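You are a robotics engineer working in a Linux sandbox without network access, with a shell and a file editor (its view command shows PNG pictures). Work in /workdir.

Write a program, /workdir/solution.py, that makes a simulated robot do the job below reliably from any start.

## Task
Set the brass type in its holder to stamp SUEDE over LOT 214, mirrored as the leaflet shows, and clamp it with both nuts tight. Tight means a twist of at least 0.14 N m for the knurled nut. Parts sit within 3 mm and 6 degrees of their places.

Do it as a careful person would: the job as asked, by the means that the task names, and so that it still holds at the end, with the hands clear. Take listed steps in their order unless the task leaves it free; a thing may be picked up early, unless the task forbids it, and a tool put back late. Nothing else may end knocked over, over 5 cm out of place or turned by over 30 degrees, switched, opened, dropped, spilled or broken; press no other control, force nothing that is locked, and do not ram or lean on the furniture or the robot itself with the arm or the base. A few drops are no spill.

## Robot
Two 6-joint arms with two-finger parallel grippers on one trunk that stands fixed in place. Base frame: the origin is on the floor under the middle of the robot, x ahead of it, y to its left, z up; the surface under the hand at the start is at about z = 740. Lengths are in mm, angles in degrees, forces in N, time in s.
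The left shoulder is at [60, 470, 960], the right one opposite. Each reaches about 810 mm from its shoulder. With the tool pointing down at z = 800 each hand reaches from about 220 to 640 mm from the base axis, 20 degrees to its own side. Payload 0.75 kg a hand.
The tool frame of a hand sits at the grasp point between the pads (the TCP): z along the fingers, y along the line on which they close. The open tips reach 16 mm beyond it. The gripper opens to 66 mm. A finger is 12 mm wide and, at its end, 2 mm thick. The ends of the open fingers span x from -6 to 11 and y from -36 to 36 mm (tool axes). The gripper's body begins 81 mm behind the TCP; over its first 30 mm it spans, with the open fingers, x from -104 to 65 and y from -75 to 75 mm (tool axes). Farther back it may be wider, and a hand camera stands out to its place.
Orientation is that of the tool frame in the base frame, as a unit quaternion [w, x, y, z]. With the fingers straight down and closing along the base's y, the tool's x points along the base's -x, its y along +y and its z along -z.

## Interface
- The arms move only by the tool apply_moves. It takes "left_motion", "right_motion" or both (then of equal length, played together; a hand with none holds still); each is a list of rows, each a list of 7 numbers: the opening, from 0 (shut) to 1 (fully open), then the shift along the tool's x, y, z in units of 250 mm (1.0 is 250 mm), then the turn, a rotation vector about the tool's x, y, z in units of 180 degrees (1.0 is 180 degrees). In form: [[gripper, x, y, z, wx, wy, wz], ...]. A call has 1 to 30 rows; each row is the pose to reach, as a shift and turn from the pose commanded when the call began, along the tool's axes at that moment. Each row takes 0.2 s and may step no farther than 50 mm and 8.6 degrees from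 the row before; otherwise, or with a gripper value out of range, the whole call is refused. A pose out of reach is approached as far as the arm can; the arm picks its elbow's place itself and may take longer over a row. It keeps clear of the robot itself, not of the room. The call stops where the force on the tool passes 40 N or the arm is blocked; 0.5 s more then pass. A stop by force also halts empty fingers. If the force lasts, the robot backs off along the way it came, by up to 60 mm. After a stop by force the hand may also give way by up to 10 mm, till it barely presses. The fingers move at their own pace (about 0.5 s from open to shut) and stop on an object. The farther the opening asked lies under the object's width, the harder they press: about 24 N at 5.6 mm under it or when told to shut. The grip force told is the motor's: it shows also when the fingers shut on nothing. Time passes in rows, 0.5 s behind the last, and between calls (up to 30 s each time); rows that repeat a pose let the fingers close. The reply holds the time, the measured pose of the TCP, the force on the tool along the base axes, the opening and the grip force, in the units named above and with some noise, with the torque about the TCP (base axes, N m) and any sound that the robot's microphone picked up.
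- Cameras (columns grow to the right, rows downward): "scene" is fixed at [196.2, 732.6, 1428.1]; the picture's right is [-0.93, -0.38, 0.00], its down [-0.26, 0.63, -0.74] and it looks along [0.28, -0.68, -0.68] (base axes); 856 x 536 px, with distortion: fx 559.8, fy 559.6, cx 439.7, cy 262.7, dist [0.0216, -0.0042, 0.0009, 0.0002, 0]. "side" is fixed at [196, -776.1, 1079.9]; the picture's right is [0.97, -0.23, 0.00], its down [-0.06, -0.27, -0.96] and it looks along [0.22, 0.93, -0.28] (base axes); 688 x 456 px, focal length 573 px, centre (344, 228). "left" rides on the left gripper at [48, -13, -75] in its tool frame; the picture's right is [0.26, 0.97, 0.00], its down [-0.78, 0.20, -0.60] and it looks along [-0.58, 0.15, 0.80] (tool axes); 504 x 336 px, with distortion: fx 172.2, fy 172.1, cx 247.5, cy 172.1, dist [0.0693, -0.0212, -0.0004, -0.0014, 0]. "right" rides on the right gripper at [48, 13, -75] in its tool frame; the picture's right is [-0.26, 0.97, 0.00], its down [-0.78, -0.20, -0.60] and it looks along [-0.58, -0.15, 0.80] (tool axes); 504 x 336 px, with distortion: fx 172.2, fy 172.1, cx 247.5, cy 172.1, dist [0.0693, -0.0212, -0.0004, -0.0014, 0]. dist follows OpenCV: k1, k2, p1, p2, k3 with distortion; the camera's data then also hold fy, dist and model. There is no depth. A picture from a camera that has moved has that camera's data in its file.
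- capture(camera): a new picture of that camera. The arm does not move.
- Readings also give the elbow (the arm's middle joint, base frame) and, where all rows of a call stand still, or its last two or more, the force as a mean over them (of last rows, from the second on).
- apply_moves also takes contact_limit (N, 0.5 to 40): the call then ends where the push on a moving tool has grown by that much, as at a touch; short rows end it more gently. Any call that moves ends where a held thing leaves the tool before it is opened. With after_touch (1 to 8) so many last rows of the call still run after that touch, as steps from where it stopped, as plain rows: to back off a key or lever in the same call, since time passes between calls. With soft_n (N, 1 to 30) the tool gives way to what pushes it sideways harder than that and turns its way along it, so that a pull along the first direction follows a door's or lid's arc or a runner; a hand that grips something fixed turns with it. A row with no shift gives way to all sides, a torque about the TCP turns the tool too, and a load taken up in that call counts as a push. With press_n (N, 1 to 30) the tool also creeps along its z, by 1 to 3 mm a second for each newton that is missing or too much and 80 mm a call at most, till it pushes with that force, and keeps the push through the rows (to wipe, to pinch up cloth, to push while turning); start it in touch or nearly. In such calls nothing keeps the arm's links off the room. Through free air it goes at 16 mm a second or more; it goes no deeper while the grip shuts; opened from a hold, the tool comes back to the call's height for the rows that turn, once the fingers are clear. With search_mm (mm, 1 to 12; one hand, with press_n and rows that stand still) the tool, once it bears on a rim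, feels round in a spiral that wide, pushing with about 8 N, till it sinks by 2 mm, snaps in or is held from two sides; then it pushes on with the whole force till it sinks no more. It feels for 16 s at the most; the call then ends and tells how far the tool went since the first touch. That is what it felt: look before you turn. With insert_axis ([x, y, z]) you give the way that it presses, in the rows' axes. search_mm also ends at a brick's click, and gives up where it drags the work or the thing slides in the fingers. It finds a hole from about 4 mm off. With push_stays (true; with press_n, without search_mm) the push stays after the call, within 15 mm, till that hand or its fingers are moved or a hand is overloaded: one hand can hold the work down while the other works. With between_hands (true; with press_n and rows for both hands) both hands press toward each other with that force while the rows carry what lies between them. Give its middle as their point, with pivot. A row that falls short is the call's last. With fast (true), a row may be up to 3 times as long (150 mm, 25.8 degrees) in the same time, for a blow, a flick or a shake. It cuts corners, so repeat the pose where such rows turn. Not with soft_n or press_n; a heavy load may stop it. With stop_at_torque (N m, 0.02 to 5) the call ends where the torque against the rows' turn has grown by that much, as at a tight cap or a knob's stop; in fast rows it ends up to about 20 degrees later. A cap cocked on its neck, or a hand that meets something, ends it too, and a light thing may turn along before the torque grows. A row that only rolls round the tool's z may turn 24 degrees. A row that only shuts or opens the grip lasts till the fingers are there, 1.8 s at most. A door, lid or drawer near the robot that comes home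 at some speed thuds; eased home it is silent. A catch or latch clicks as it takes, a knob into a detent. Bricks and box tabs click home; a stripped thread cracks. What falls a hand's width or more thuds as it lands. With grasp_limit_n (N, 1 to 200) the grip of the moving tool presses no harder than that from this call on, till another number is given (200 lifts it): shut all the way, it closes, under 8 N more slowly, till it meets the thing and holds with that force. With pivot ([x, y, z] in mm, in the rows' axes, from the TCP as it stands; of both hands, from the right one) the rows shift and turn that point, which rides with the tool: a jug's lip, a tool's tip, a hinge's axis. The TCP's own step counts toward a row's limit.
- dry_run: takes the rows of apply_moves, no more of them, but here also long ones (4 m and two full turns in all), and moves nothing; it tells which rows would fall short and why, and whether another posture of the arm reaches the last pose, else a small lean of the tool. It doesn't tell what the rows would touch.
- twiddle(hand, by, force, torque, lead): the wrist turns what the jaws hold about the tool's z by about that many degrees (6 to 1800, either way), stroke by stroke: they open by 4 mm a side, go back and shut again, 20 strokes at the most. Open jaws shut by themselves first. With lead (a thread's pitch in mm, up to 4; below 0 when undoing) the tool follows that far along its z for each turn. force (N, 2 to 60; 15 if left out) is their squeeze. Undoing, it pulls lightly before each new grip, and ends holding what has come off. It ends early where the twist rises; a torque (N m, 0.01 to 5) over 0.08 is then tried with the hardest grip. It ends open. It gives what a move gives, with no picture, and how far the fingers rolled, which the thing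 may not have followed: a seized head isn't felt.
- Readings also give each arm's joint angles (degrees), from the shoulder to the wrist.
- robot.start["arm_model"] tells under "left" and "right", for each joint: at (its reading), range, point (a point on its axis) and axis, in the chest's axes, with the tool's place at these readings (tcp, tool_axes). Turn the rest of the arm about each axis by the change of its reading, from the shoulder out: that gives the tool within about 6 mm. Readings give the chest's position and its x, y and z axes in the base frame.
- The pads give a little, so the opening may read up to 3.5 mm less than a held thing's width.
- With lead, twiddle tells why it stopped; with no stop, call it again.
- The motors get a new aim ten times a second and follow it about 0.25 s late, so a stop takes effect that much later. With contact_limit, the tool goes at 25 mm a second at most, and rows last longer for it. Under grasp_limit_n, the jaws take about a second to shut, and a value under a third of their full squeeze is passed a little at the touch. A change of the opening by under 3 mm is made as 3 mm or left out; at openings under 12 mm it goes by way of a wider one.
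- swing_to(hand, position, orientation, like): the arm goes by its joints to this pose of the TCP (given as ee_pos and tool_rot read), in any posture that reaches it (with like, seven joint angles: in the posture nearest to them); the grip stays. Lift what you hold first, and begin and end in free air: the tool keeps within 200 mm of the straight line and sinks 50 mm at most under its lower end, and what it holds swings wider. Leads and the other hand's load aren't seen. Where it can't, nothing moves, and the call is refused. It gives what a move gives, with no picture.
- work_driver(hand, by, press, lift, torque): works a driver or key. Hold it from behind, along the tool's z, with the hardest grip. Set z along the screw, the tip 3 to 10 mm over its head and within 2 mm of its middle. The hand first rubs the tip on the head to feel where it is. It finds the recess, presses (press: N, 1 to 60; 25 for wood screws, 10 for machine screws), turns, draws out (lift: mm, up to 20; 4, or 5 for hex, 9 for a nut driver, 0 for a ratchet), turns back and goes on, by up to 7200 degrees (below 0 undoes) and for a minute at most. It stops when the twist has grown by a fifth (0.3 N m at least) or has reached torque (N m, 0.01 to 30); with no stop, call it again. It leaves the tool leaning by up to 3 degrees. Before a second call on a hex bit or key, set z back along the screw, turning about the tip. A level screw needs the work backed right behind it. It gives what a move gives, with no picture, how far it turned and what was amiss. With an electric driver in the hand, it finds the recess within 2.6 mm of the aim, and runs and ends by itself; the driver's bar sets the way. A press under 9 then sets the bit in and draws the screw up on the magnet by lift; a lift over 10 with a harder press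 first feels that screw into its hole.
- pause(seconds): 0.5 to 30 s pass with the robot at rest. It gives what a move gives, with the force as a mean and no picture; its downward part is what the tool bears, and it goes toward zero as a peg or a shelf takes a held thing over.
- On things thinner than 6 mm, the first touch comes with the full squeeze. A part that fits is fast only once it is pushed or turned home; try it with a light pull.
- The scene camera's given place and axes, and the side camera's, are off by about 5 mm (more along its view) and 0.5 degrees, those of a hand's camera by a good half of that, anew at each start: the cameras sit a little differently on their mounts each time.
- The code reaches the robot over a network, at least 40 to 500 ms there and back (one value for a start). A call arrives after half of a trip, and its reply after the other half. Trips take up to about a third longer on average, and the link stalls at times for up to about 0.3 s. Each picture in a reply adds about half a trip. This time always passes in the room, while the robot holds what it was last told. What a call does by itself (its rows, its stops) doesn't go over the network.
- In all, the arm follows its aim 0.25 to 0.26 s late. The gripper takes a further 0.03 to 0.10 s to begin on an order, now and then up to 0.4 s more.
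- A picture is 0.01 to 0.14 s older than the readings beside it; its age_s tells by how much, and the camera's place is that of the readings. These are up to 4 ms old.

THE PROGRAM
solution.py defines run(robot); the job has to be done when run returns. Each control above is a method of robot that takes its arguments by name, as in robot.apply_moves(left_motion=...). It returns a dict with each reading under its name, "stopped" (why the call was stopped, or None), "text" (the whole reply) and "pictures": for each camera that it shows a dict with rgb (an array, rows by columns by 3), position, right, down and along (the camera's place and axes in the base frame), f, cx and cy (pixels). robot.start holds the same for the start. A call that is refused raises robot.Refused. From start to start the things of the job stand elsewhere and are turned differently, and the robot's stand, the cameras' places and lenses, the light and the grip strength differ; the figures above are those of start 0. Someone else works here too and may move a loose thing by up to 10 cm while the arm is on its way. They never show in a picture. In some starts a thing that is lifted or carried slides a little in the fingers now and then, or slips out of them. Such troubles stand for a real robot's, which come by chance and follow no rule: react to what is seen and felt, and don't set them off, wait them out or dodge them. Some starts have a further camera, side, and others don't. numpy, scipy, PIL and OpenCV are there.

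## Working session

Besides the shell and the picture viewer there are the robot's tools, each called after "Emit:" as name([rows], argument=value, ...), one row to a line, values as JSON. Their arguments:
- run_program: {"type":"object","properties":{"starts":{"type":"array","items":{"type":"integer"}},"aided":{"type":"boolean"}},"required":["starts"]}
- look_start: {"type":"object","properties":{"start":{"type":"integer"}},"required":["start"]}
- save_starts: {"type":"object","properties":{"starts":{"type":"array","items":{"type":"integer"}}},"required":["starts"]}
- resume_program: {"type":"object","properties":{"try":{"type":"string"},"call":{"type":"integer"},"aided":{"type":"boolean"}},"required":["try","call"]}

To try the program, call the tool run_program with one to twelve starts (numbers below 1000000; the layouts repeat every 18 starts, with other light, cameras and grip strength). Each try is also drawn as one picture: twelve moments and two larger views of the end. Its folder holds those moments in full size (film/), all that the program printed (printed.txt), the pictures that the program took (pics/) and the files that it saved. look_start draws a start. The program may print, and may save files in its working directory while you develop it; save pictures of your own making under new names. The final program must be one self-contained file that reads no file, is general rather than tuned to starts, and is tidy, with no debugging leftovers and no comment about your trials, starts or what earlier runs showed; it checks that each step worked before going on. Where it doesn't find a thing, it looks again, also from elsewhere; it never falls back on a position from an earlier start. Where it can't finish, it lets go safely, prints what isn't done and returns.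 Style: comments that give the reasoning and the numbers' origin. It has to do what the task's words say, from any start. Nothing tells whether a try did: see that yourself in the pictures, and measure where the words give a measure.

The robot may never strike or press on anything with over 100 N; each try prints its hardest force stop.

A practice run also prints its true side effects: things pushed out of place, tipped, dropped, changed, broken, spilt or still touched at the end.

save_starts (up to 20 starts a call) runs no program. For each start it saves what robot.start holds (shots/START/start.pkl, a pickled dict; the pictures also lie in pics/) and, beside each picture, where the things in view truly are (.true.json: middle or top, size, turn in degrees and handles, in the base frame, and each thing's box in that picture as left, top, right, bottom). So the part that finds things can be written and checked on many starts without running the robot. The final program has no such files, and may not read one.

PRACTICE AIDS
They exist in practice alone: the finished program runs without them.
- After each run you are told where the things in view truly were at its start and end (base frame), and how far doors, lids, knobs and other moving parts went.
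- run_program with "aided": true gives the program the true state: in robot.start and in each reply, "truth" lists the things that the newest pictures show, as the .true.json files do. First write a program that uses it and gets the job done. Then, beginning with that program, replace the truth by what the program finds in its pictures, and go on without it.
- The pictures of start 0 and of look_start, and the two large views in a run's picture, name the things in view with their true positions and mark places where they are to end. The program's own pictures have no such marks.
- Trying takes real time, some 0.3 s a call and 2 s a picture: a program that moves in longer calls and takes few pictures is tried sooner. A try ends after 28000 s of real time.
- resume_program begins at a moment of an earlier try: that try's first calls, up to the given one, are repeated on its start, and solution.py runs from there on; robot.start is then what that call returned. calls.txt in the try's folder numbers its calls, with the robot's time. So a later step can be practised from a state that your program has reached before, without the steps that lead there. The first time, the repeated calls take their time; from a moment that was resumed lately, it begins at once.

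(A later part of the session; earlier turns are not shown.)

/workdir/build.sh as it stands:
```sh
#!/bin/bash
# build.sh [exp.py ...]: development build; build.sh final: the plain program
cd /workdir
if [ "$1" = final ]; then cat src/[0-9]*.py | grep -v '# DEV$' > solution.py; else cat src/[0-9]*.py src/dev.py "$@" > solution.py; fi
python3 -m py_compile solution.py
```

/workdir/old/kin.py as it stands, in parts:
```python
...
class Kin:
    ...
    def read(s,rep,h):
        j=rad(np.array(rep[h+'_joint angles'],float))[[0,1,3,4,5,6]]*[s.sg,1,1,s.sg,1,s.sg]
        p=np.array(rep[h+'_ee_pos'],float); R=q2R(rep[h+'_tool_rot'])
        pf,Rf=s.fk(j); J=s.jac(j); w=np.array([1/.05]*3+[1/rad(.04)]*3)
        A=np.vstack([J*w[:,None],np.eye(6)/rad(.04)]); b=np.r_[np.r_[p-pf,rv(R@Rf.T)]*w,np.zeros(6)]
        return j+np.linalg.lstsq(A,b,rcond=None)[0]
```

```bash
cd /workdir && cat src/70_handle.py src/80_job.py
```

```text
# ---------------------------------------------------------------- taking and putting down

class Handler(Bench):
    """Moves loose things, checking by picture and by the fingers' gap at each step."""

    def screened(self, view, subject):
        """The view without the load and the small things that may stand before the subject."""
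        things = [thing for thing in self.loose + self.fitted if thing is not subject]
        if subject.name not in ("holder", "bar"):
            things = [thing for thing in things if thing.name != "bar"
                      and norm(thing.at - view.eye) < norm(subject.at - view.eye)]
        if self.held:
            things.append(self.held.moved(view.arm.tool))
        return view.without([solid for thing in things for solid in thing.solids])

    def confirm(self, view, thing):
        """Sharpens a thing's pose from a close picture, and reads a type that has been stood up."""
        views = [self.screened(view, thing)]
        level = abs(wrap(tilt(thing.T), 360 if thing.kind == "type" else 180)) < 3
        if thing.kind == "type" and level:
            unread = thing.name == "type"
            seen = read_face(views, thing.T, (-10, 0, 10) + (170, 180, 190) * unread, FLAT)
            T, there = seen.T, seen.score > 0.85 if unread else seen.score > 0.8 and seen.name == thing.name
            score = seen.score  # DEV
            if there:
                thing.name, thing.shape = seen.name, seen.shape
        else:
            # From one start alone, a piece's outline may lock onto a neighbouring parallel edge.
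            # But the bar, or a nut seen edge on, would match any straight edge near it.
            steps = (0,) if thing.name == "bar" or (thing.name == "nut" and not level) else (0, -7, 7)
            fits = [refine(views, thing.shape, shifted(thing.T, [x, y, 0]),
                           FLAT if level else (3, 3, 0.3, 2, 2, 6), axes=np.eye(3))
                    for x, y in itertools.product(steps, repeat=2)]
            T, score = max(fits, key=lambda fit: fit[1] - 0.005 * norm((fit[0] - thing.T)[:3, 3]))
            there = score > 0.58 or (score > 0.25 and looks_like(views, Thing(thing.name, T, thing.shape)))
        say('  confirm', thing.name, (T - thing.T)[:3, 3], round(score, 2), there, truth_miss(self, thing.name, T))  # DEV
        if thing.name == "bar":         # this one view hardly shows where it lies lengthwise
            slid = (inv(thing.T) @ T)[0, 3]
            T, there = T @ pose(-slid * X), there and abs(slid) < 2.5
        if not there:
            raise Lost(thing)
        thing.T = T

    def grasp(self, thing, move):
        """Shuts the fingers on a thing and returns its pose in the tool frame; None, with the
        hand still open, if it lies otherwise than planned."""
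        arm, planned = move.arm, thing.T
        self.travel(arm, self.hover(arm, thing.T @ move.grasp @ pose(-30 * Z)), move.width + APPROACH)
        self.confirm(arm.look(), thing)
        if norm((thing.T - planned)[:3, 3]) > 3 or angle(thing.T, planned) > 4 and thing.kind != "nut":
            return None
        if thing.kind == "nut":         # its turn about its own axis means nothing
            thing.T = pose(thing.at, planned[:3, :3])
        goal = thing.T @ move.grasp
        arm.approach(goal @ pose(-2 * Z), -30 * goal[:3, 2], learning=0.5)
        if norm((arm.tool - goal)[:3, 3]) > 8:
            raise Lost(thing)
        arm.settle(goal, -6 * goal[:3, 2], 1.2, 0.7 if thing.name == "bar" else 1.2)
        arm.grip(0)
        say('  grasp', thing.name, arm.name, 'lean', round(180 - tilt(arm.tool)), 'width', move.width, 'gap', arm.gap, 'final', move.final, (inv(goal) @ arm.tool)[:3, 3])  # DEV
        if not (2 if move.rough else move.width - 4.5) < arm.gap < move.width + 1.5:
            raise Lost(thing)

        # The pads centre the thing and turn it flat to them.
        T = inv(arm.tool) @ thing.T
        R = turn(np.cross(T[:3, :3] @ move.line, Y))
        T = pose(PAD_X * X + TIP * Z, R) @ pose(-PAD_X * X - TIP * Z) @ T
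        return shifted(T, -apply(T, move.middle)[1] * Y)

    def plan(self, thing, goals, lean_cost=1.0):
        """The next move toward one of the goals; with none, toward standing anywhere."""
        ups = [Z, -Z] if thing.name == "nut" or tilt(thing.T) > 135 else [Z]
        if thing.name not in ("nut", "bar") and tilt(thing.T) > 20:
            side = resting_ups(thing.shape)[2]
            ups += [X, -X, side, side * [1, -1, 1]]
        rests = np.reshape(self.resting_poses(thing, ups), (-1, 4, 4))
        planner = Planner(self, thing, pinches(thing), goals, rests, lean_cost)
        move = planner.first_move()
        if move:
            return move
        # No square grip can take it: it is first hauled, lying as it does, to a better place.
        up = max(ups, key=lambda up: up @ thing.T[2, :3])
        to_go = np.where(rests[:, 2, :3] @ up > 0.99, planner.to_go()[0][1 + len(goals):], np.inf)
        best = [rests[k] for k in np.argsort(to_go)[:50] if np.isfinite(to_go[k])]
        move = best and Planner(self, thing, rough_pinches(thing), best).first_move()
        if move:
            return move._replace(final=False, rough=True)
        raise Lost(thing, "cannot be taken where it lies")

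    def fetch(self, thing, goals, lean_cost=1.0):
        """Brings a thing into the hand, in a grip that suits one of its goals; returns that move."""
        for _ in range(8):
            move = self.plan(thing, goals, lean_cost)
            T = self.grasp(thing, move)
            if T is not None:
                self.loose.remove(thing)
                self.held, self.origin, self.slid = Thing(thing.name, T, thing.shape), move.arm.tool, 0
                self.travel_z = TRAVEL_Z
                if not move.rough and not self.check_load(move.arm.look(), lifted=False):
                    raise Trouble(f"the {thing.name} has moved as the fingers shut")
                self.lift()
                if move.final:
                    return move
                thing = self.put_down(move)
        raise Trouble(f"the {thing.name} does not come to lie well")

    def check_load(self, view, lifted=True):
        """Measures the load's place in the fingers; False if it is not found there.

        This view can hardly tell sideways from downward. So a picture before the lift settles
        the one, and later pictures show how far the load has slid down.
        """
        tool, held = view.arm.tool, self.held
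        if view.arm.gap < 6:
            raise Trouble(f"the {held.name} has slipped or turned in the fingers")
        axes, before = from_above(tool[:3, 1]), tool @ held.T

        def fit(freedom, slide=0, reaches=(6, 5, 4, 3, 2, 2)):
            return refine([view], held.shape, shifted(before, -slide * Z), freedom, reaches, axes)

        if held.name == "bar":          # it may droop, and nothing shows a shift along it
            T, score = fit((0.02, 0.7, 0.5, 3, 8, 1), reaches=(9, 6, 5, 4, 3, 2, 2))
        else:
            T, score = fit((1, 0.1, 0.2, 0.5, 0.3, 0.5))
            if lifted:
                fits = [fit((0.03, 0.1, 2, 0.5, 0.3, 0.5), slide) for slide in (0, 3, 6)]
                slid = max(fits, key=lambda found: found[1] + 0.1 * (found is fits[0]))
                say('  slide', np.array([[(before - f[0])[2, 3], f[1]] for f in fits]).ravel(), round(score, 2))  # DEV
                if (before - slid[0])[2, 3] > 1.8 and slid[1] > score - 0.1:
                    T, score = slid
        say('  load', held.name, (T - before)[:3, 3] @ axes, deg(turn_of((inv(tool) @ T)[:3, :3] @ held.T[:3, :3].T)), round(score, 2), 'gap', view.arm.gap, truth_miss(self, held.name, T))  # DEV
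        view.meta['load'] = held.name, held.T  # DEV
        if not lifted:                  # polished sides that mirror the mat show few edges
            held.score = score
        if score < min(0.25, 0.6 * held.score) or norm((T - before)[:3, 3]) > 4.5:
            return False
        held.T = inv(tool) @ T
        held.T[1, 3] = np.clip(held.T[1, 3], -0.25, 0.25)       # the pads centre it, but for the camera's error
        self.slid += (before - T)[2, 3]
        return True

    def let_go(self):
        """Opens the hand and draws it back. Returns the load, if any, as it was let go."""
        arm = self.active
        if not arm:
            return None
        if arm.opening == 0:
            arm.grip(arm.gap + RELEASE + 1)
        thing, self.held = self.held and self.held.moved(arm.tool), None
        back = arm.tool @ pose(-30 * Z)
        if arm.slack(back) > -4 and self.room(back, arm.gap) > min(self.room(arm.tool, arm.gap), 3):
            arm.nudge(back, 10)
        self.rise(learning=0)
        return thing

    def lower(self, goal):
        """Sets the load down, aiming a little too low so that it surely touches."""
        arm = self.active
        arm.approach(shifted(goal, -1.5 * Z), 12 * Z)
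        if (arm.tool - goal)[2, 3] > 1.5:
            arm.nudge(shifted(arm.tool, -3 * Z))

    def put_down(self, move):
        arm = move.arm
        self.travel(arm, self.hover(arm, move.target @ inv(self.held.T), arm.gap))
        if not move.rough:              # else it may well have turned in the pads
            self.check_load(arm.look())
        self.lower(move.target @ inv(self.held.T))
        thing = self.let_go()
        # If it was tipped, it has fallen over the edge on which it stood.
        heights = thing.corners[:, 2]
        edge = thing.shape.corners[heights < heights.min() + 3].mean(0)
        xy = (apply(thing.T, edge) - move.rest[:3, :3] @ edge)[:2]
        thing.T = pose([*xy, move.rest[2, 3]], move.rest[:3, :3])
        self.loose.append(thing)
        self.confirm(arm.look(), thing)
        return thing

    def check_holder(self, views):
        """Follows the holder, which may have shifted, and all that is in it."""
        views = [self.screened(view, self.holder) for view in views]
        T, score = refine(views, self.holder.shape, self.holder.T, FLAT)
        if abs(self.local(T)[0, 3]) > 1:
            # Few of its edges run crosswise, and a stronger one behind them may draw it lengthwise.
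            stayed = refine(views, self.holder.shape, self.holder.T, (0.3, *FLAT[1:]), (3, 2, 2))
            if stayed[1] > score - 0.1:
                T, score = stayed
        say('  holder', (T - self.holder.T)[:2, 3], round(yaw(T @ inv(self.holder.T)), 2), round(score, 2), [view.located is not None for view in views])  # DEV
        if score < 0.25:
            raise Lost(self.holder)
        self.move_holder(T)

    def recover(self):
        """Brings the hand into free air, open and empty; a load goes back to where it was taken."""
        arm = self.active
        if not arm:
            return
        if self.held and arm.gap > 2 and arm.opening == 0:
            self.rise(learning=0)
            arm.resync()
            self.travel(arm, self.hover(arm, self.origin, arm.gap))
            self.lower(shifted(self.origin, Z))
        if self.held:
            self.astray.append(self.held.moved(arm.tool))
        self.let_go()
        arm.resync()

    def stand_back(self):
        self.recover()
        self.use(None)

    def insist(self, step, *details):
        """Runs a step again after each trouble, having looked anew for what went astray."""
        trouble = None
        for _ in range(8):
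            try:
                if trouble:
                    self.recover()
                while self.astray:
                    self.search(self.astray.pop())
                return step(*details)
            except (Trouble, self.robot.Refused, ValueError, cv2.error) as error:   # the last two: a failed fit
                say('TROUBLE', error)  # DEV
                trouble = str(error)
                if isinstance(error, Lost):
                    self.astray.append(error.thing)
        raise Trouble(trouble)


# ---------------------------------------------------------------- the job

# The leaflet's two lines, with the red stripe toward the setter: each is set from right to left.
LINES = {ROW_Y: ("S", "U", "E", "D", "E"), -ROW_Y: ("L", "O", "T", "spacer", "2", "1", "4")}
SYMMETRIC = ("O", "1", "spacer", "bar")         # the same after a half turn
GLYPH_TOP = 13 + FACE - POCKET_DEPTH            # heights over the holder's top
NUT_HOME, NUT_ON_TIP = BAR_HEIGHT + NUT_HEIGHT / 2, 16.3
PITCH = 1.0
ON_STUD = (0.3, 0.3, 2, 1, 1, 0.01)             # how far a nut's pose there may be off
# Over the 0.14 N m asked by the reading's friction and twice its scatter, and under the 0.3 at
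# which weak pads begin to roll round a nut. Past its seat a nut takes 0.015 N m more for each
# degree, so a last turn of 6 degrees adds up to 0.09.
TIGHT, RESERVE = 0.23, 6
# Places to try in turn (mm) where a hole does not find its stud at once.
FEELING = [0 * Z] + [about(Z, 135 * k) @ X * (0.6 + 0.08 * k) for k in range(8)]


class Job(Handler):

    def __init__(self, robot):
        super().__init__(robot)
        self.placed = {}        # the thing last put at each place of the holder

    def at_place(self, place):
        thing = self.placed.get(place)
        return thing if thing in self.fitted else None

    def fit(self, place, thing):
        self.placed[place] = thing
        self.fitted.append(thing)
        return thing

    def find(self, name):
        """A loose thing by its name. Type that lies with its face hidden is stood up and read."""
        kind, searched = "type" if name in SORTS else name, False
        while not (things := [thing for thing in self.loose if thing.name == name]):
            unread = [thing for thing in self.loose if thing.name == kind]
            if unread:
                likeliest = min(unread, key=lambda thing: abs(np.ptp(thing.shape.corners[:, 0]) - WIDTH[name]))
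                self.put_down(self.fetch(likeliest, []))
            elif searched:
                raise Trouble(f"no {name} was found")
            else:
                searched = True
                self.search_everywhere(kind)
        return min(things, key=lambda thing: self.holder.beside(thing.at[:2]) > 0)      # first off the holder

    # ---- a load over its seat, which is a pose in the holder's axes

    def tool_for(self, seat, shift):
        return self.holder.T @ shifted(seat, shift) @ inv(self.held.T)

    def offset(self, seat):
        return (self.local(self.active.tool @ self.held.T) - seat)[:3, 3]

    def bring(self, thing, goals, aside=0, lean_cost=1.0):
        """Carries a thing to above one of the goals, or to that far aside; returns that goal."""
        if thing.name in SYMMETRIC:
            goals = [goal @ pose(R=about(Z, half)) for goal in goals for half in (0, 180)]
        goal = self.local(self.fetch(thing, [self.holder.T @ goal for goal in goals], lean_cost).target)
        arm = self.active
        self.travel(arm, self.hover(arm, self.tool_for(goal, aside), arm.gap))
        self.check_both()
< truncated lines 295-383 >
...views, thing.name, T) > 0.75
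        miss = self.local(T) @ inv(seat)
        say('  seated', thing.name, (self.local(T) - seat)[:3, 3], round(tilt(miss), 1), round(wrap(yaw(miss), 180), 1), round(score, 2), thing.name != 'spacer' and round(glyph_match(views, thing.name, T), 2), len(views))  # DEV
        # Until its row is closed up, a piece may stand some way short of its seat.
        if there and (abs((self.local(T) - seat)[:3, 3] + 3 * X) < [5.5, 1.8, 1.8]).all() and max(
                tilt(miss), abs(wrap(yaw(miss), 180))) < 5:
            thing.T = T
            return True
        return False

    def set_next_piece(self):
        """True when none is lacking and pictures from three sides show them all well seated."""
        places = [(y, index) for y, names in LINES.items() for index in range(len(names))]
        for place in places:
            if not self.at_place(place):
                say('PIECE', LINES[place[0]][place[1]]); checkpoint(self, f'piece{places.index(place)}')  # DEV
                self.set_piece(*place)
                return False
        self.check_pieces(self.look_round(self.holder.at, 120, 3), places)
        return True

    def set_type(self):
        if not any(self.insist(self.set_next_piece) for _ in range(40)):
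            raise Trouble("the type does not stay in its place")

    # ---- the bar

    def measure_bar(self, bar, guesses):
        """Fits the bar to two close pictures of each end, starting from the best of the guesses.
        Each is also tried further along, where one side of a hole passes for the other."""
        views = [view for x in (STUD_X, -STUD_X) for view in self.look_round(apply(bar.T, x * X), 110, 2)]
        screened = [self.screened(view, bar) for view in views]
        T, score = max((refine(screened, bar.shape, guess @ pose(along * X), (3, 3, 1, 2, 1, 3))
                        for guess in guesses for along in (0, -7, 7, -14, 14)), key=lambda fit: fit[1])
        say('  bar', apply(self.local(T), [[82, 0, 0], [-82, 0, 0]]).ravel(), round(score, 2), truth_miss(self, 'bar', T))  # DEV
        if score < 0.3:
            raise Lost(bar)
        bar.T = T
        if bar in self.fitted:
            self.check_holder(views)
            bar.T = T

    def drop_bar(self, bar):
        """The fingers have to stay above the glyphs, so the bar falls the last bit onto its studs."""
        self.measure_bar(bar, [bar.T])
        seat = self.bring(bar, [pose([0, 0, 32])])
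        arm = self.active
        points = np.vstack([finger_points(arm.gap + RELEASE, [0]).reshape(-1, 3), self.load_points()])
        lowest = apply(self.local(self.tool_for(seat, 0)), points)[:, 2].min()
        height = (GLYPH_TOP + 1.2 - lowest) * Z
        self.look_over(seat, height + 2 * Z)
        arm.settle(self.tool_for(seat, height), 6 * Z, 0.4, 0.7, hold=12)       # hold: let it creep first
        say('  drop from', self.offset(seat) + [0, 0, 32])  # DEV
        self.fit("bar", self.let_go())

    def guide_bar(self, bar, holes):
        """Takes the bar by its higher end, beyond the type, and feels it onto its studs."""
        high = np.argmax(holes[:, 2])
        lower = shifted(bar.T, -min(holes[high, 2] - BAR_HEIGHT, 8) * Z)
        move = Planner(self, bar, bar_pinches((68, -68)[high], 15), [lower]).first_move()
        if not move:
            raise Lost(bar, "cannot be taken by its end")
        arm, T = move.arm, self.grasp(bar, move)
        if T is None:
            return
        start = self.local(arm.tool)
        holes = apply(start @ T, [STUD_X * X, -STUD_X * X])
        span = holes[0] - holes[1]
        straight = pose(R=about(Z, -deg(np.arctan(span[1] / span[0])))) @ pose(-holes.mean(0) * [1, 1, 0])
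        fall = holes[high, 2] - BAR_HEIGHT / 2
        for shift in FEELING:
            over = self.holder.T @ shifted(straight @ start, shift + Z)
            arm.approach(over, 4 * Z)
            arm.nudge(shifted(over, -min(fall, 12) * Z))
            say('  guided', (self.local(arm.tool) - straight @ start)[:3, 3], fall)  # DEV
            if (start - self.local(arm.tool))[2, 3] > min(fall, 12) - 4:
                break
        self.let_go()

    def set_bar(self):
        if not self.at_place("bar"):
            bar = self.find("bar")
            if (abs(apply(self.local(bar.T), [STUD_X * X, -STUD_X * X])[:, :2]) < [STUD_X + 12, 8]).all():
                self.loose.remove(self.fit("bar", bar))     # it lies between the rows already
            else:
                self.drop_bar(bar)
        bar = self.at_place("bar")
        for _ in range(5):
            # Each end lies on the holder, on its stud's tip or on the type.
            heights = np.array([0, STUD_HEIGHT, GLYPH_TOP + 1]) + BAR_HEIGHT / 2
            self.measure_bar(bar, [self.holder.T @ pose([0, 0, (a + b) / 2], turn(Y * (b - a) / 2 / STUD_X))
                                   for a, b in itertools.product(heights, repeat=2)])
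            holes = apply(self.local(bar.T), [STUD_X * X, -STUD_X * X])
            self.travel_z = TRAVEL_Z
            if holes[:, 2].max() < BAR_HEIGHT / 2 + 3.5:        # the heights scatter by 1 mm
                return
            self.guide_bar(bar, holes)
        raise Trouble("the bar does not go down over its studs")

    # ---- the nuts

    def search(self, thing):
        """A nut that was lost at a stud may well sit on it, and is then turned on from there."""
        where = self.local(thing.T)[:2, 3]
        x = np.copysign(STUD_X, where[0])
        if thing.name == "nut" and norm(where - [x, 0]) < 15 and self.at_place(x) in (None, thing):
            self.forget(thing)
            nut = Thing("nut", self.holder.T @ pose([x, 0, NUT_ON_TIP]))
            views = [self.screened(view, nut) for view in self.look_round(nut.at, 110, 3)]
            nut.T, score = max((refine(views, nut.shape, shifted(nut.T, -down * Z), ON_STUD, (4, 3, 2, 2))
                                for down in np.linspace(0, NUT_ON_TIP - NUT_HOME, 3)), key=lambda fit: fit[1])
            say('  on stud?', self.local(nut.T)[:3, 3], round(score, 2))  # DEV
            if score > SURE and looks_like(views, nut):
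                self.fit(x, nut)
                return
        super().search(thing)

    def start_nut(self, x):
        """Sets a nut on the stud's tip, into whose chamfer it sinks by 2.5 mm, and turns it on."""
        seat = self.bring(self.find("nut"), [pose([x, 0, NUT_ON_TIP], about(Z, degrees) @ about(X, flip))
                                             for degrees in range(0, 360, 20) for flip in (0, 180)],
                          lean_cost=30)
        arm, landings, veer = self.active, [], 0 * Z
        for tries, shift in enumerate(FEELING):
            if tries % 3 == 0:
                self.look_over(seat, 6 * Z)
            # A stretched arm veers aside as it presses; the middle of that way is aimed.
            arm.settle(self.tool_for(seat, shift - veer / 2 + 4 * Z), 6 * Z, 0.4, 0.9)
            over = self.offset(seat)
            # Seen nearly along its axis, a nut may seem to have slid when it has not.
            arm.nudge(self.tool_for(seat, shift - veer / 2 - (2 + self.slid) * Z))
            veer = veer + ((self.offset(seat) - over) * [1, 1, 0] - veer) / (tries + 1)
            say('  over', over, 'down', self.offset(seat))  # DEV
            landings.append(self.offset(seat)[2] + self.slid)
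            if landings[-1] < max(1.1, max(landings) - 2):
                break
        else:
            raise Trouble("the nut does not find its stud")
        self.held = None
        nut = self.fit(x, Thing("nut", self.holder.T @ pose([x, 0, NUT_ON_TIP])))
        rolls = self.free_rolls(arm, arm.joints_for(arm.tool), nut)
        if rolls[0] - 10 < deg(arm.q[5]) < rolls[1]:
            arm.spin(rolls[1] - deg(arm.q[5]), stop_at_torque=0.2, touching=True)
        arm.grip(NUT + RELEASE + 1)

    def free_rolls(self, arm, q, nut):
        """The widest range of the wrist's roll in which the hand is clear and its pads stay
        within 7 degrees of upright."""
        rolls = np.arange(-160, 161, 4)
        poses = np.array([arm.tool_at(np.r_[q[:5], rad(roll)]) for roll in rolls])
        free = ((arm.slack(poses) > -3) & (abs(poses[:, 2, 1]) < np.sin(rad(7)))
                & (self.room(poses, NUT + RELEASE + 1, [nut, self.at_place("bar")]) > 1))
        runs, _ = ndimage.label(free)
        widest = rolls[runs == np.argmax(np.bincount(runs, free))]
        return (widest[0], widest[-1]) if free.any() else (0, 0)

    def stroke_for(self, nut, arms):
        """The arm, the tool's pose at the start of a stroke and the stroke's length in degrees.
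        The tool's axis goes through the nut, and leans as little as leaves the elbow well bent."""
        tips = finger_points(NUT, [0]).reshape(-1, 3)
        for lean, arm in sorted(itertools.product(range(33), arms),
                                key=lambda option: option[0] + 2.5 * (option[1] is not self.active)):
            outward = unit((nut.at - arm.shoulder) * [1, 1, 0])
            T = pose(nut.at, about(np.cross(outward, Z), lean) @ from_above(np.cross(Z, outward)))
            q = arm.joints_for(T @ pose((2 - TIP) * Z))
            if q[2] > rad(47) and (q[:5] > LOWEST[:5]).all() and (q[:5] < HIGHEST[:5]).all():
                first, last = self.free_rolls(arm, q, nut)
                if last - first > 15:
                    # The fingertips go down to the nut's underside, but stay 2 mm above the bar.
                    poses = [arm.tool_at(np.r_[q[:5], rad(roll)]) for roll in np.linspace(first, last, 9)]
                    lowest = min(apply(self.local(T), tips)[:, 2].min() for T in poses)
                    deeper = min(lowest - BAR_HEIGHT - 2, NUT_HEIGHT / 2 - 3)
                    return arm, poses[0] @ pose(deeper * Z), last - first
        raise Trouble("the nut cannot be reached")

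    def measure_nut(self, view, nut):
        """Its height over the holder, to about 0.5 mm."""
        self.check_holder([view])
        T, score = refine([view], nut.shape, nut.T, ON_STUD)
        say('  nut', self.local(T)[:3, 3], round(score, 2), truth_miss(self, 'nut', T))  # DEV
        if score < 0.2 or not looks_like([view], nut):
            raise Lost(nut)
        return self.local(T)[2, 3]

    def tighten(self, arm, stroke):
        """Turns in small steps until the twist says tight (True) or the stroke is used up.

        Leaning pads also rub up and down the nut, which reads as up to 0.01 N m for each degree
        of lean; so they have to show a higher twist, over more steps.
        """
        lean = 180 - tilt(arm.tool)
        count = min(3 + int(lean / 3), 10)
        twists = [0] * count
        while stroke > 0:
            step = 2 if twists[-1] > 0.1 else 7
            arm.spin(step)
            stroke -= step
            twists.append(arm.twist)
            if np.mean(twists[-count:]) > TIGHT + 0.002 * lean:
                say('  twists', np.array(twists[-12:]), arm.gap)  # DEV
                with contextlib.suppress(Trouble):      # the pads may come off a nut this tight
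                    arm.spin(RESERVE)
                say('  reserve', round(arm.twist, 2), arm.gap, arm.reply["stopped"])  # DEV
                return True
        say('  twists', round(np.mean(twists[count:]), 2), round(max(twists), 2), arm.gap)  # DEV
        return False

    def turn_nut(self, x, rolled):
        """One stroke; returns its length in degrees, or 0 once the nut is tight."""
        if not self.at_place(x):
            self.start_nut(x)
        nut = self.at_place(x)
        arm, start, stroke = self.stroke_for(nut, self.arms)
        if arm is self.active and norm((arm.tool - start)[:3, 3]) < 9 and arm.tool[:3, 2] @ start[:3, 2] > 0.998:
            arm.nudge(arm.tool @ pose(-5 * Z), 3)
            arm.spin(deg(arm.joints_for(start) - arm.q)[5])
        else:
            self.let_go()
            self.travel(arm, self.hover(arm, start @ pose(-20 * Z)), NUT + RELEASE + 1)
            self.check_holder([arm.look()])
            arm.approach(self.stroke_for(nut, [arm])[1] @ pose(-4 * Z), -16 * start[:3, 2], learning=0.5)
        # Flush with the stud's tip, a nut looks too high; the turns so far tell better.
        height = min(self.measure_nut(arm.look(), nut), self.local(nut.T)[2, 3] + 0.2)
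        nut.T = self.holder.T @ pose([x, 0, max(height, NUT_HOME)])
        _, start, stroke = self.stroke_for(nut, [arm])
        arm.settle(start, -5 * start[:3, 2], 0.8, 1.0, hold=6)
        arm.grip(0)
        say('  stroke', arm.name, 'lean', round(180 - tilt(arm.tool)), stroke, 'gap', arm.gap, apply(self.local(arm.tool), TIP * Z) - x * X)  # DEV
        if not NUT - 4.5 < arm.gap < NUT + 1:
            raise Trouble("the fingers missed the nut")
        # Quickly while it is surely off the bar, then feeling for the twist.
        quick = np.clip((height - NUT_HOME - 0.9) / PITCH * 360, 0, stroke)
        if quick > 0:
            quick = arm.spin(quick, stop_at_torque=0.2, touching=True)
        tight = quick < stroke and self.tighten(arm, stroke - quick)
        arm.grip(NUT + RELEASE + 1)
        nut.T = self.holder.T @ pose([x, 0, max(height - stroke / 360 * PITCH, NUT_HOME)])
        if not (tight or rolled):
            return stroke
        if self.measure_nut(arm.look(), nut) > NUT_HOME + 1.5:
            raise Trouble("a nut binds before it meets the bar")
        self.let_go()
        return 0

    def set_nut(self, x):
        """Weak pads may roll round a seated nut before the twist says tight. That too takes over
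        0.2 N m, and it is certain once they have gone round twice with the nut down on the bar."""
        total = seated = 0
        while stroke := self.insist(self.turn_nut, x, seated > 720):
            total += stroke
            seated = (seated + stroke) * (self.local(self.placed[x].T)[2, 3] < NUT_HOME + 0.1)
            if total > 2 * 360 * (NUT_ON_TIP - NUT_HOME) / PITCH:
                raise Trouble("a nut does not get tight")


def run(robot):
    job = Job(robot)
    steps = [("finding the parts", lambda: job.insist(job.survey)),
             ("setting the type", job.set_type),
             ("laying on the bar", lambda: job.insist(job.set_bar)),
             ("tightening the first nut", lambda: job.set_nut(STUD_X)),
             ("tightening the second nut", lambda: job.set_nut(-STUD_X))]
    try:
        while steps:
            say('STEP', steps[0][0]); job.layout and checkpoint(job, steps[0][0])  # DEV
            steps[0][1]()
            steps.pop(0)
    except Exception as trouble:        # whatever went wrong, the hand still has to let go safely
        say(traceback.format_exc())  # DEV
        print(f"Not done: {', '.join(name for name, _ in steps)} ({trouble}).")
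    job.astray.clear()
    try:
        job.insist(job.stand_back)
    except Exception as trouble:
        print(f"The hand could not be taken clear ({trouble}).")
```

```bash
cd /workdir && ./build.sh final && cp solution.py old/final_b.py && python3 -c "import ast;ast.parse(open('solution.py').read())" && wc solution.py && grep -nE "DEV|say\(|truth|checkpoint|pickle|open\(" solution.py; python3 -m pyflakes solution.py 2>&1 | head
```

```text
  2476  16492 126148 solution.py
398:    The readings differ from the truth by joint offsets, wrist sag, the camera's seat and the
python3.13: No module named pyflakes
```

Emit:
run_program(starts=[144,145,146,147,148,149])

```text
start 144: the program ran to its end; ended at 1623 s after 773 calls; force stops 0; side effects: none; picture: runs/062_start144/film.png
truly, at the start (base frame, mm): type holder middle [375.0, 51.0, 759.0], turned -8.0 degrees; brass type middle [342.0, -41.0, 753.0], turned 138.0 degrees; brass type middle [538.0, 245.0, 753.0], turned 177.0 degrees; brass type middle [587.0, -142.0, 753.0], turned -11.0 degrees; brass type middle [541.0, 340.0, 753.0], turned -7.0 degrees; brass type middle [281.0, 394.0, 753.0], turned -89.0 degrees; brass type middle [315.0, -152.0, 753.0], turned -3.0 degrees; brass type middle [329.0, 294.0, 753.0], turned 4.0 degrees; brass type middle [521.0, -94.0, 753.0], turned -120.0 degrees; spacer block middle [484.0, 308.0, 750.0], turned -131.0 degrees; brass type middle [307.0, 201.0, 753.0], turned -166.0 degrees; brass type middle [512.0, -155.0, 753.0], turned 16.0 degrees; brass type middle [363.0, 156.0, 753.0], turned 41.0 degrees; clamp bar middle [535.0, 70.0, 758.0], turned -90.0 degrees; knurled nut middle [467.0, 413.0, 751.0], turned -118.0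 degrees; knurled nut middle [388.0, -304.0, 744.0], turned 95.0 degrees
truly, at the end (base frame, mm): type holder middle [375.0, 50.0, 759.0], turned -8.0 degrees; brass type middle [420.0, 66.0, 769.0], turned -8.0 degrees; brass type middle [400.0, 69.0, 769.0], turned -8.0 degrees; brass type middle [338.0, 79.0, 769.0], turned -8.0 degrees; brass type middle [359.0, 75.0, 769.0], turned -8.0 degrees; brass type middle [380.0, 72.0, 769.0], turned -8.0 degrees; brass type middle [416.0, 27.0, 769.0], turned -9.0 degrees; brass type middle [400.0, 29.0, 769.0], turned 171.0 degrees; brass type middle [383.0, 32.0, 769.0], turned -9.0 degrees; spacer block middle [371.0, 34.0, 766.0], turned -9.0 degrees; brass type middle [359.0, 36.0, 769.0], turned -9.0 degrees; brass type middle [345.0, 38.0, 769.0], turned -9.0 degrees; brass type middle [331.0, 40.0, 769.0], turned -9.0 degrees; clamp bar middle [376.0, 53.0, 767.0], turned -8.0 degrees; knurled nut middle [295.0, 65.0, 774.0], turned -31.0 degrees; knurled nut middle [457.0, 41.0, 774.0], turned 104.0 degrees

start 145: the program ran to its end; ended at 1609 s after 782 calls; force stops 0; side effects: none; picture: runs/062_start145/film.png
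truly, at the start (base frame, mm): type holder middle [413.0, 146.0, 759.0], turned 159.0 degrees; brass type middle [568.0, -106.0, 753.0], turned -123.0 degrees; brass type middle [350.0, 294.0, 753.0], turned -82.0 degrees; brass type middle [375.0, -48.0, 753.0], turned 168.0 degrees; brass type middle [445.0, 261.0, 753.0], turned 60.0 degrees; brass type middle [467.0, -14.0, 763.0], turned 96.0 degrees; brass type middle [418.0, -17.0, 763.0], turned 76.0 degrees; brass type middle [662.0, 388.0, 753.0], turned -100.0 degrees; brass type middle [549.0, 19.0, 748.0], turned 2.0 degrees; spacer block middle [581.0, 354.0, 750.0], turned -103.0 degrees; brass type middle [417.0, 539.0, 748.0], turned 150.0 degrees; brass type middle [568.0, -32.0, 753.0], turned -7.0 degrees; brass type middle [553.0, 307.0, 753.0], turned -31.0 degrees; clamp bar middle [576.0, 160.0, 758.0], turned -84.0 degrees; knurled nut middle [367.0, 413.0, 744.0], turned -78.0 degrees; knurled nut middle [351.0, -139.0, 744.0], turned 171.0 degrees
truly, at the end (base frame, mm): type holder middle [413.0, 145.0, 759.0], turned 159.0 degrees; brass type middle [366.0, 139.0, 769.0], turned 159.0 degrees; brass type middle [386.0, 132.0, 769.0], turned 159.0 degrees; brass type middle [444.0, 110.0, 769.0], turned 159.0 degrees; brass type middle [424.0, 117.0, 769.0], turned 159.0 degrees; brass type middle [405.0, 124.0, 769.0], turned 159.0 degrees; brass type middle [378.0, 177.0, 769.0], turned 159.0 degrees; brass type middle [394.0, 171.0, 769.0], turned -21.0 degrees; brass type middle [410.0, 165.0, 769.0], turned 159.0 degrees; spacer block middle [421.0, 160.0, 766.0], turned 159.0 degrees; brass type middle [433.0, 156.0, 769.0], turned 159.0 degrees; brass type middle [445.0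, 151.0, 769.0], turned -21.0 degrees; brass type middle [459.0, 146.0, 769.0], turned 159.0 degrees; clamp bar middle [412.0, 142.0, 767.0], turned 159.0 degrees; knurled nut middle [489.0, 113.0, 774.0], turned -107.0 degrees; knurled nut middle [336.0, 172.0, 774.0], turned -30.0 degrees

start 146: the program ran to its end; ended at 1269 s after 693 calls; force stops 0; side effects: none; picture: runs/062_start146/film.png
truly, at the start (base frame, mm): type holder middle [416.0, 55.0, 759.0], turned -87.0 degrees; brass type middle [317.0, 94.0, 753.0], turned 88.0 degrees; brass type middle [326.0, 284.0, 753.0], turned -43.0 degrees; brass type middle [573.0, -206.0, 750.0], turned -70.0 degrees; brass type middle [551.0, 295.0, 753.0], turned -49.0 degrees; brass type middle [332.0, -24.0, 753.0], turned -29.0 degrees; brass type middle [323.0, -154.0, 753.0], turned -93.0 degrees; brass type middle [549.0, 416.0, 753.0], turned -75.0 degrees; brass type middle [374.0, -101.0, 753.0], turned -100.0 degrees; spacer block middle [632.0, 249.0, 750.0], turned -25.0 degrees; brass type middle [308.0, 378.0, 753.0], turned -71.0 degrees; brass type middle [352.0, -293.0, 753.0], turned -128.0 degrees; brass type middle [545.0, -105.0, 763.0], turned 113.0 degrees; clamp bar middle [534.0, 104.0, 758.0], turned -83.0 degrees; knurled nut middle [293.0, 147.0, 744.0], turned -79.0 degrees; knurled nut middle [313.0, 36.0, 744.0], turned 11.0 degrees
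truly, at the end (base frame, mm): type holder middle [416.0, 55.0, 759.0], turned -87.0 degrees; brass type middle [441.0, 15.0, 769.0], turned -87.0 degrees; brass type middle [440.0, 35.0, 769.0], turned -87.0 degrees; brass type middle [436.0, 97.0, 769.0], turned -87.0 degrees; brass type middle [438.0, 76.0, 769.0], turned -87.0 degrees; brass type middle [439.0, 56.0, 769.0], turned -87.0 degrees; brass type middle [401.0, 10.0, 769.0], turned -87.0 degrees; brass type middle [400.0, 27.0, 769.0], turned 93.0 degrees; brass type middle [400.0, 44.0, 769.0], turned -87.0 degrees; spacer block middle [399.0, 56.0, 766.0], turned -87.0 degrees; brass type middle [398.0, 68.0, 769.0], turned -87.0 degrees; brass type middle [398.0, 82.0, 769.0], turned 93.0 degrees; brass type middle [397.0, 96.0, 769.0], turned -88.0 degrees; clamp bar middle [419.0, 55.0, 767.0], turned -88.0 degrees; knurled nut middle [415.0, 137.0, 774.0], turned 138.0 degrees; knurled nut middle [423.0, -27.0, 774.0], turned -62.0 degrees

start 147: the program ran to its end; ended at 1561 s after 847 calls; force stops 7, the hardest at 40 N; side effects: none; picture: runs/062_start147/film.png
truly, at the start (base frame, mm): type holder middle [487.0, 6.0, 759.0], turned -83.0 degrees; brass type middle [538.0, -233.0, 763.0], turned 113.0 degrees; brass type middle [349.0, 345.0, 753.0], turned -76.0 degrees; brass type middle [335.0, -152.0, 753.0], turned 3.0 degrees; brass type middle [695.0, 227.0, 753.0], turned -82.0 degrees; brass type middle [673.0, 280.0, 753.0], turned -70.0 degrees; brass type middle [346.0, -218.0, 753.0], turned -136.0 degrees; brass type middle [362.0, 210.0, 753.0], turned -173.0 degrees; brass type middle [391.0, 51.0, 753.0], turned -100.0 degrees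; spacer block middle [581.0, 303.0, 750.0], turned 161.0 degrees; brass type middle [365.0, -52.0, 753.0], turned -79.0 degrees; brass type middle [373.0, -136.0, 753.0], turned -99.0 degrees; brass type middle [404.0, 123.0, 753.0], turned -90.0 degrees; clamp bar middle [599.0, 59.0, 758.0], turned -98.0 degrees; knurled nut middle [455.0, 320.0, 754.0], turned -2.0 degrees; knurled nut middle [362.0, -269.0, 744.0], turned 53.0 degrees
truly, at the end (base frame, mm): type holder middle [482.0, 8.0, 759.0], turned -80.0 degrees; brass type middle [512.0, -30.0, 769.0], turned -80.0 degrees; brass type middle [508.0, -9.0, 769.0], turned -80.0 degrees; brass type middle [505.0, 11.0, 769.0], turned -80.0 degrees; brass type middle [501.0, 31.0, 769.0], turned -80.0 degrees; brass type middle [498.0, 52.0, 769.0], turned -80.0 degrees; brass type middle [474.0, -39.0, 769.0], turned -80.0 degrees; brass type middle [471.0, -22.0, 769.0], turned -80.0 degrees; brass type middle [468.0, -6.0, 769.0], turned -80.0 degrees; spacer block middle [466.0, 7.0, 766.0], turned 100.0 degrees; brass type middle [464.0, 19.0, 769.0], turned -80.0 degrees; brass type middle [462.0, 32.0, 769.0], turned 100.0 degrees; brass type middle [459.0, 46.0, 769.0], turned -80.0 degrees; clamp bar middle [486.0, 8.0, 767.0], turned -80.0 degrees; knurled nut middle [471.0, 89.0, 774.0], turned 172.0 degrees; knurled nut middle [500.0, -73.0, 774.0], turned -148.0 degrees

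start 148: the program ran to its end; ended at 2040 s after 880 calls; force stops 0; side effects: none; picture: runs/062_start148/film.png
truly, at the start (base frame, mm): type holder middle [407.0, 170.0, 759.0], turned -90.0 degrees; brass type middle [602.0, -190.0, 753.0], turned -39.0 degrees; brass type middle [336.0, 226.0, 753.0], turned -170.0 degrees; brass type middle [527.0, 4.0, 753.0], turned -16.0 degrees; brass type middle [557.0, 503.0, 753.0], turned 151.0 degrees; brass type middle [290.0, 101.0, 753.0], turned 56.0 degrees; brass type middle [326.0, 156.0, 753.0], turned 22.0 degrees; brass type middle [291.0, 314.0, 753.0], turned 85.0 degrees; brass type middle [598.0, -115.0, 753.0], turned -171.0 degrees; spacer block middle [418.0, 302.0, 760.0], turned 172.0 degrees; brass type middle [436.0, 530.0, 753.0], turned -72.0 degrees; brass type middle [478.0, 253.0, 753.0], turned 52.0 degrees; brass type middle [301.0, -110.0, 753.0], turned 136.0 degrees; clamp bar middle [533.0, 173.0, 758.0], turned -89.0 degrees; knurled nut middle [307.0, 440.0, 744.0], turned -79.0 degrees; knurled nut middle [545.0, -48.0, 744.0], turned -25.0 degrees
truly, at the end (base frame, mm): type holder middle [408.0, 169.0, 759.0], turned -90.0 degrees; brass type middle [430.0, 128.0, 769.0], turned -90.0 degrees; brass type middle [430.0, 148.0, 769.0], turned -90.0 degrees; brass type middle [430.0, 169.0, 769.0], turned -90.0 degrees; brass type middle [430.0, 189.0, 769.0], turned -90.0 degrees; brass type middle [430.0, 210.0, 769.0], turned -90.0 degrees; brass type middle [391.0, 125.0, 769.0], turned -90.0 degrees; brass type middle [391.0, 142.0, 769.0], turned 90.0 degrees; brass type middle [391.0, 159.0, 769.0], turned -90.0 degrees; spacer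 block middle [391.0, 171.0, 766.0], turned -90.0 degrees; brass type middle [391.0, 184.0, 769.0], turned -90.0 degrees; brass type middle [391.0, 197.0, 769.0], turned 90.0 degrees; brass type middle [391.0, 212.0, 769.0], turned -90.0 degrees; clamp bar middle [419.0, 157.0, 775.0], turned -88.0 degrees; knurled nut middle [302.0, 444.0, 744.0], turned -69.0 degrees; knurled nut middle [389.0, 7.0, 754.0], turned 37.0 degrees
Not done: tightening the first nut, tightening the second nut (the left arm does not get to its place).

start 149: the program ran to its end; ended at 2200 s after 962 calls; force stops 0; side effects: none; picture: runs/062_start149/film.png
truly, at the start (base frame, mm): type holder middle [490.0, 15.0, 759.0], turned -89.0 degrees; brass type middle [356.0, -193.0, 753.0], turned 36.0 degrees; brass type middle [382.0, 117.0, 753.0], turned -136.0 degrees; brass type middle [487.0, -373.0, 750.0], turned 158.0 degrees; brass type middle [646.0, 319.0, 753.0], turned 124.0 degrees; brass type middle [335.0, 185.0, 753.0], turned 106.0 degrees; brass type middle [442.0, -176.0, 763.0], turned 153.0 degrees; brass type middle [452.0, 196.0, 763.0], turned -104.0 degrees; brass type middle [363.0, 71.0, 753.0], turned -174.0 degrees; spacer block middle [439.0, 357.0, 760.0], turned -102.0 degrees; brass type middle [361.0, 320.0, 753.0], turned -54.0 degrees; brass type middle [605.0, -229.0, 753.0], turned 36.0 degrees; brass type middle [417.0, -35.0, 753.0], turned 153.0 degrees; clamp bar middle [591.0, 34.0, 758.0], turned -84.0 degrees; knurled nut middle [603.0, 242.0, 744.0], turned 145.0 degrees; knurled nut middle [580.0, -166.0, 744.0], turned 101.0 degrees
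truly, at the end (base frame, mm): type holder middle [489.0, 17.0, 759.0], turned -88.0 degrees; brass type middle [513.0, -24.0, 769.0], turned -88.0 degrees; brass type middle [512.0, -3.0, 769.0], turned -88.0 degrees; brass type middle [510.0, 59.0, 769.0], turned -88.0 degrees; brass type middle [511.0, 38.0, 769.0], turned -88.0 degrees; brass type middle [512.0, 17.0, 769.0], turned -88.0 degrees; brass type middle [474.0, -27.0, 769.0], turned -88.0 degrees; brass type middle [473.0, -11.0, 769.0], turned -88.0 degrees; brass type middle [473.0, 6.0, 769.0], turned -88.0 degrees; spacer block middle [472.0, 19.0, 766.0], turned -88.0 degrees; brass type middle [472.0, 31.0, 769.0], turned -88.0 degrees; brass type middle [471.0, 45.0, 769.0], turned 92.0 degrees; brass type middle [471.0, 59.0, 769.0], turned -88.0 degrees; clamp bar middle [492.0, 18.0, 767.0], turned -89.0 degrees; knurled nut middle [495.0, -64.0, 774.0], turned -179.0 degrees; knurled nut middle [489.0, 100.0, 774.0], turned 168.0 degrees
```

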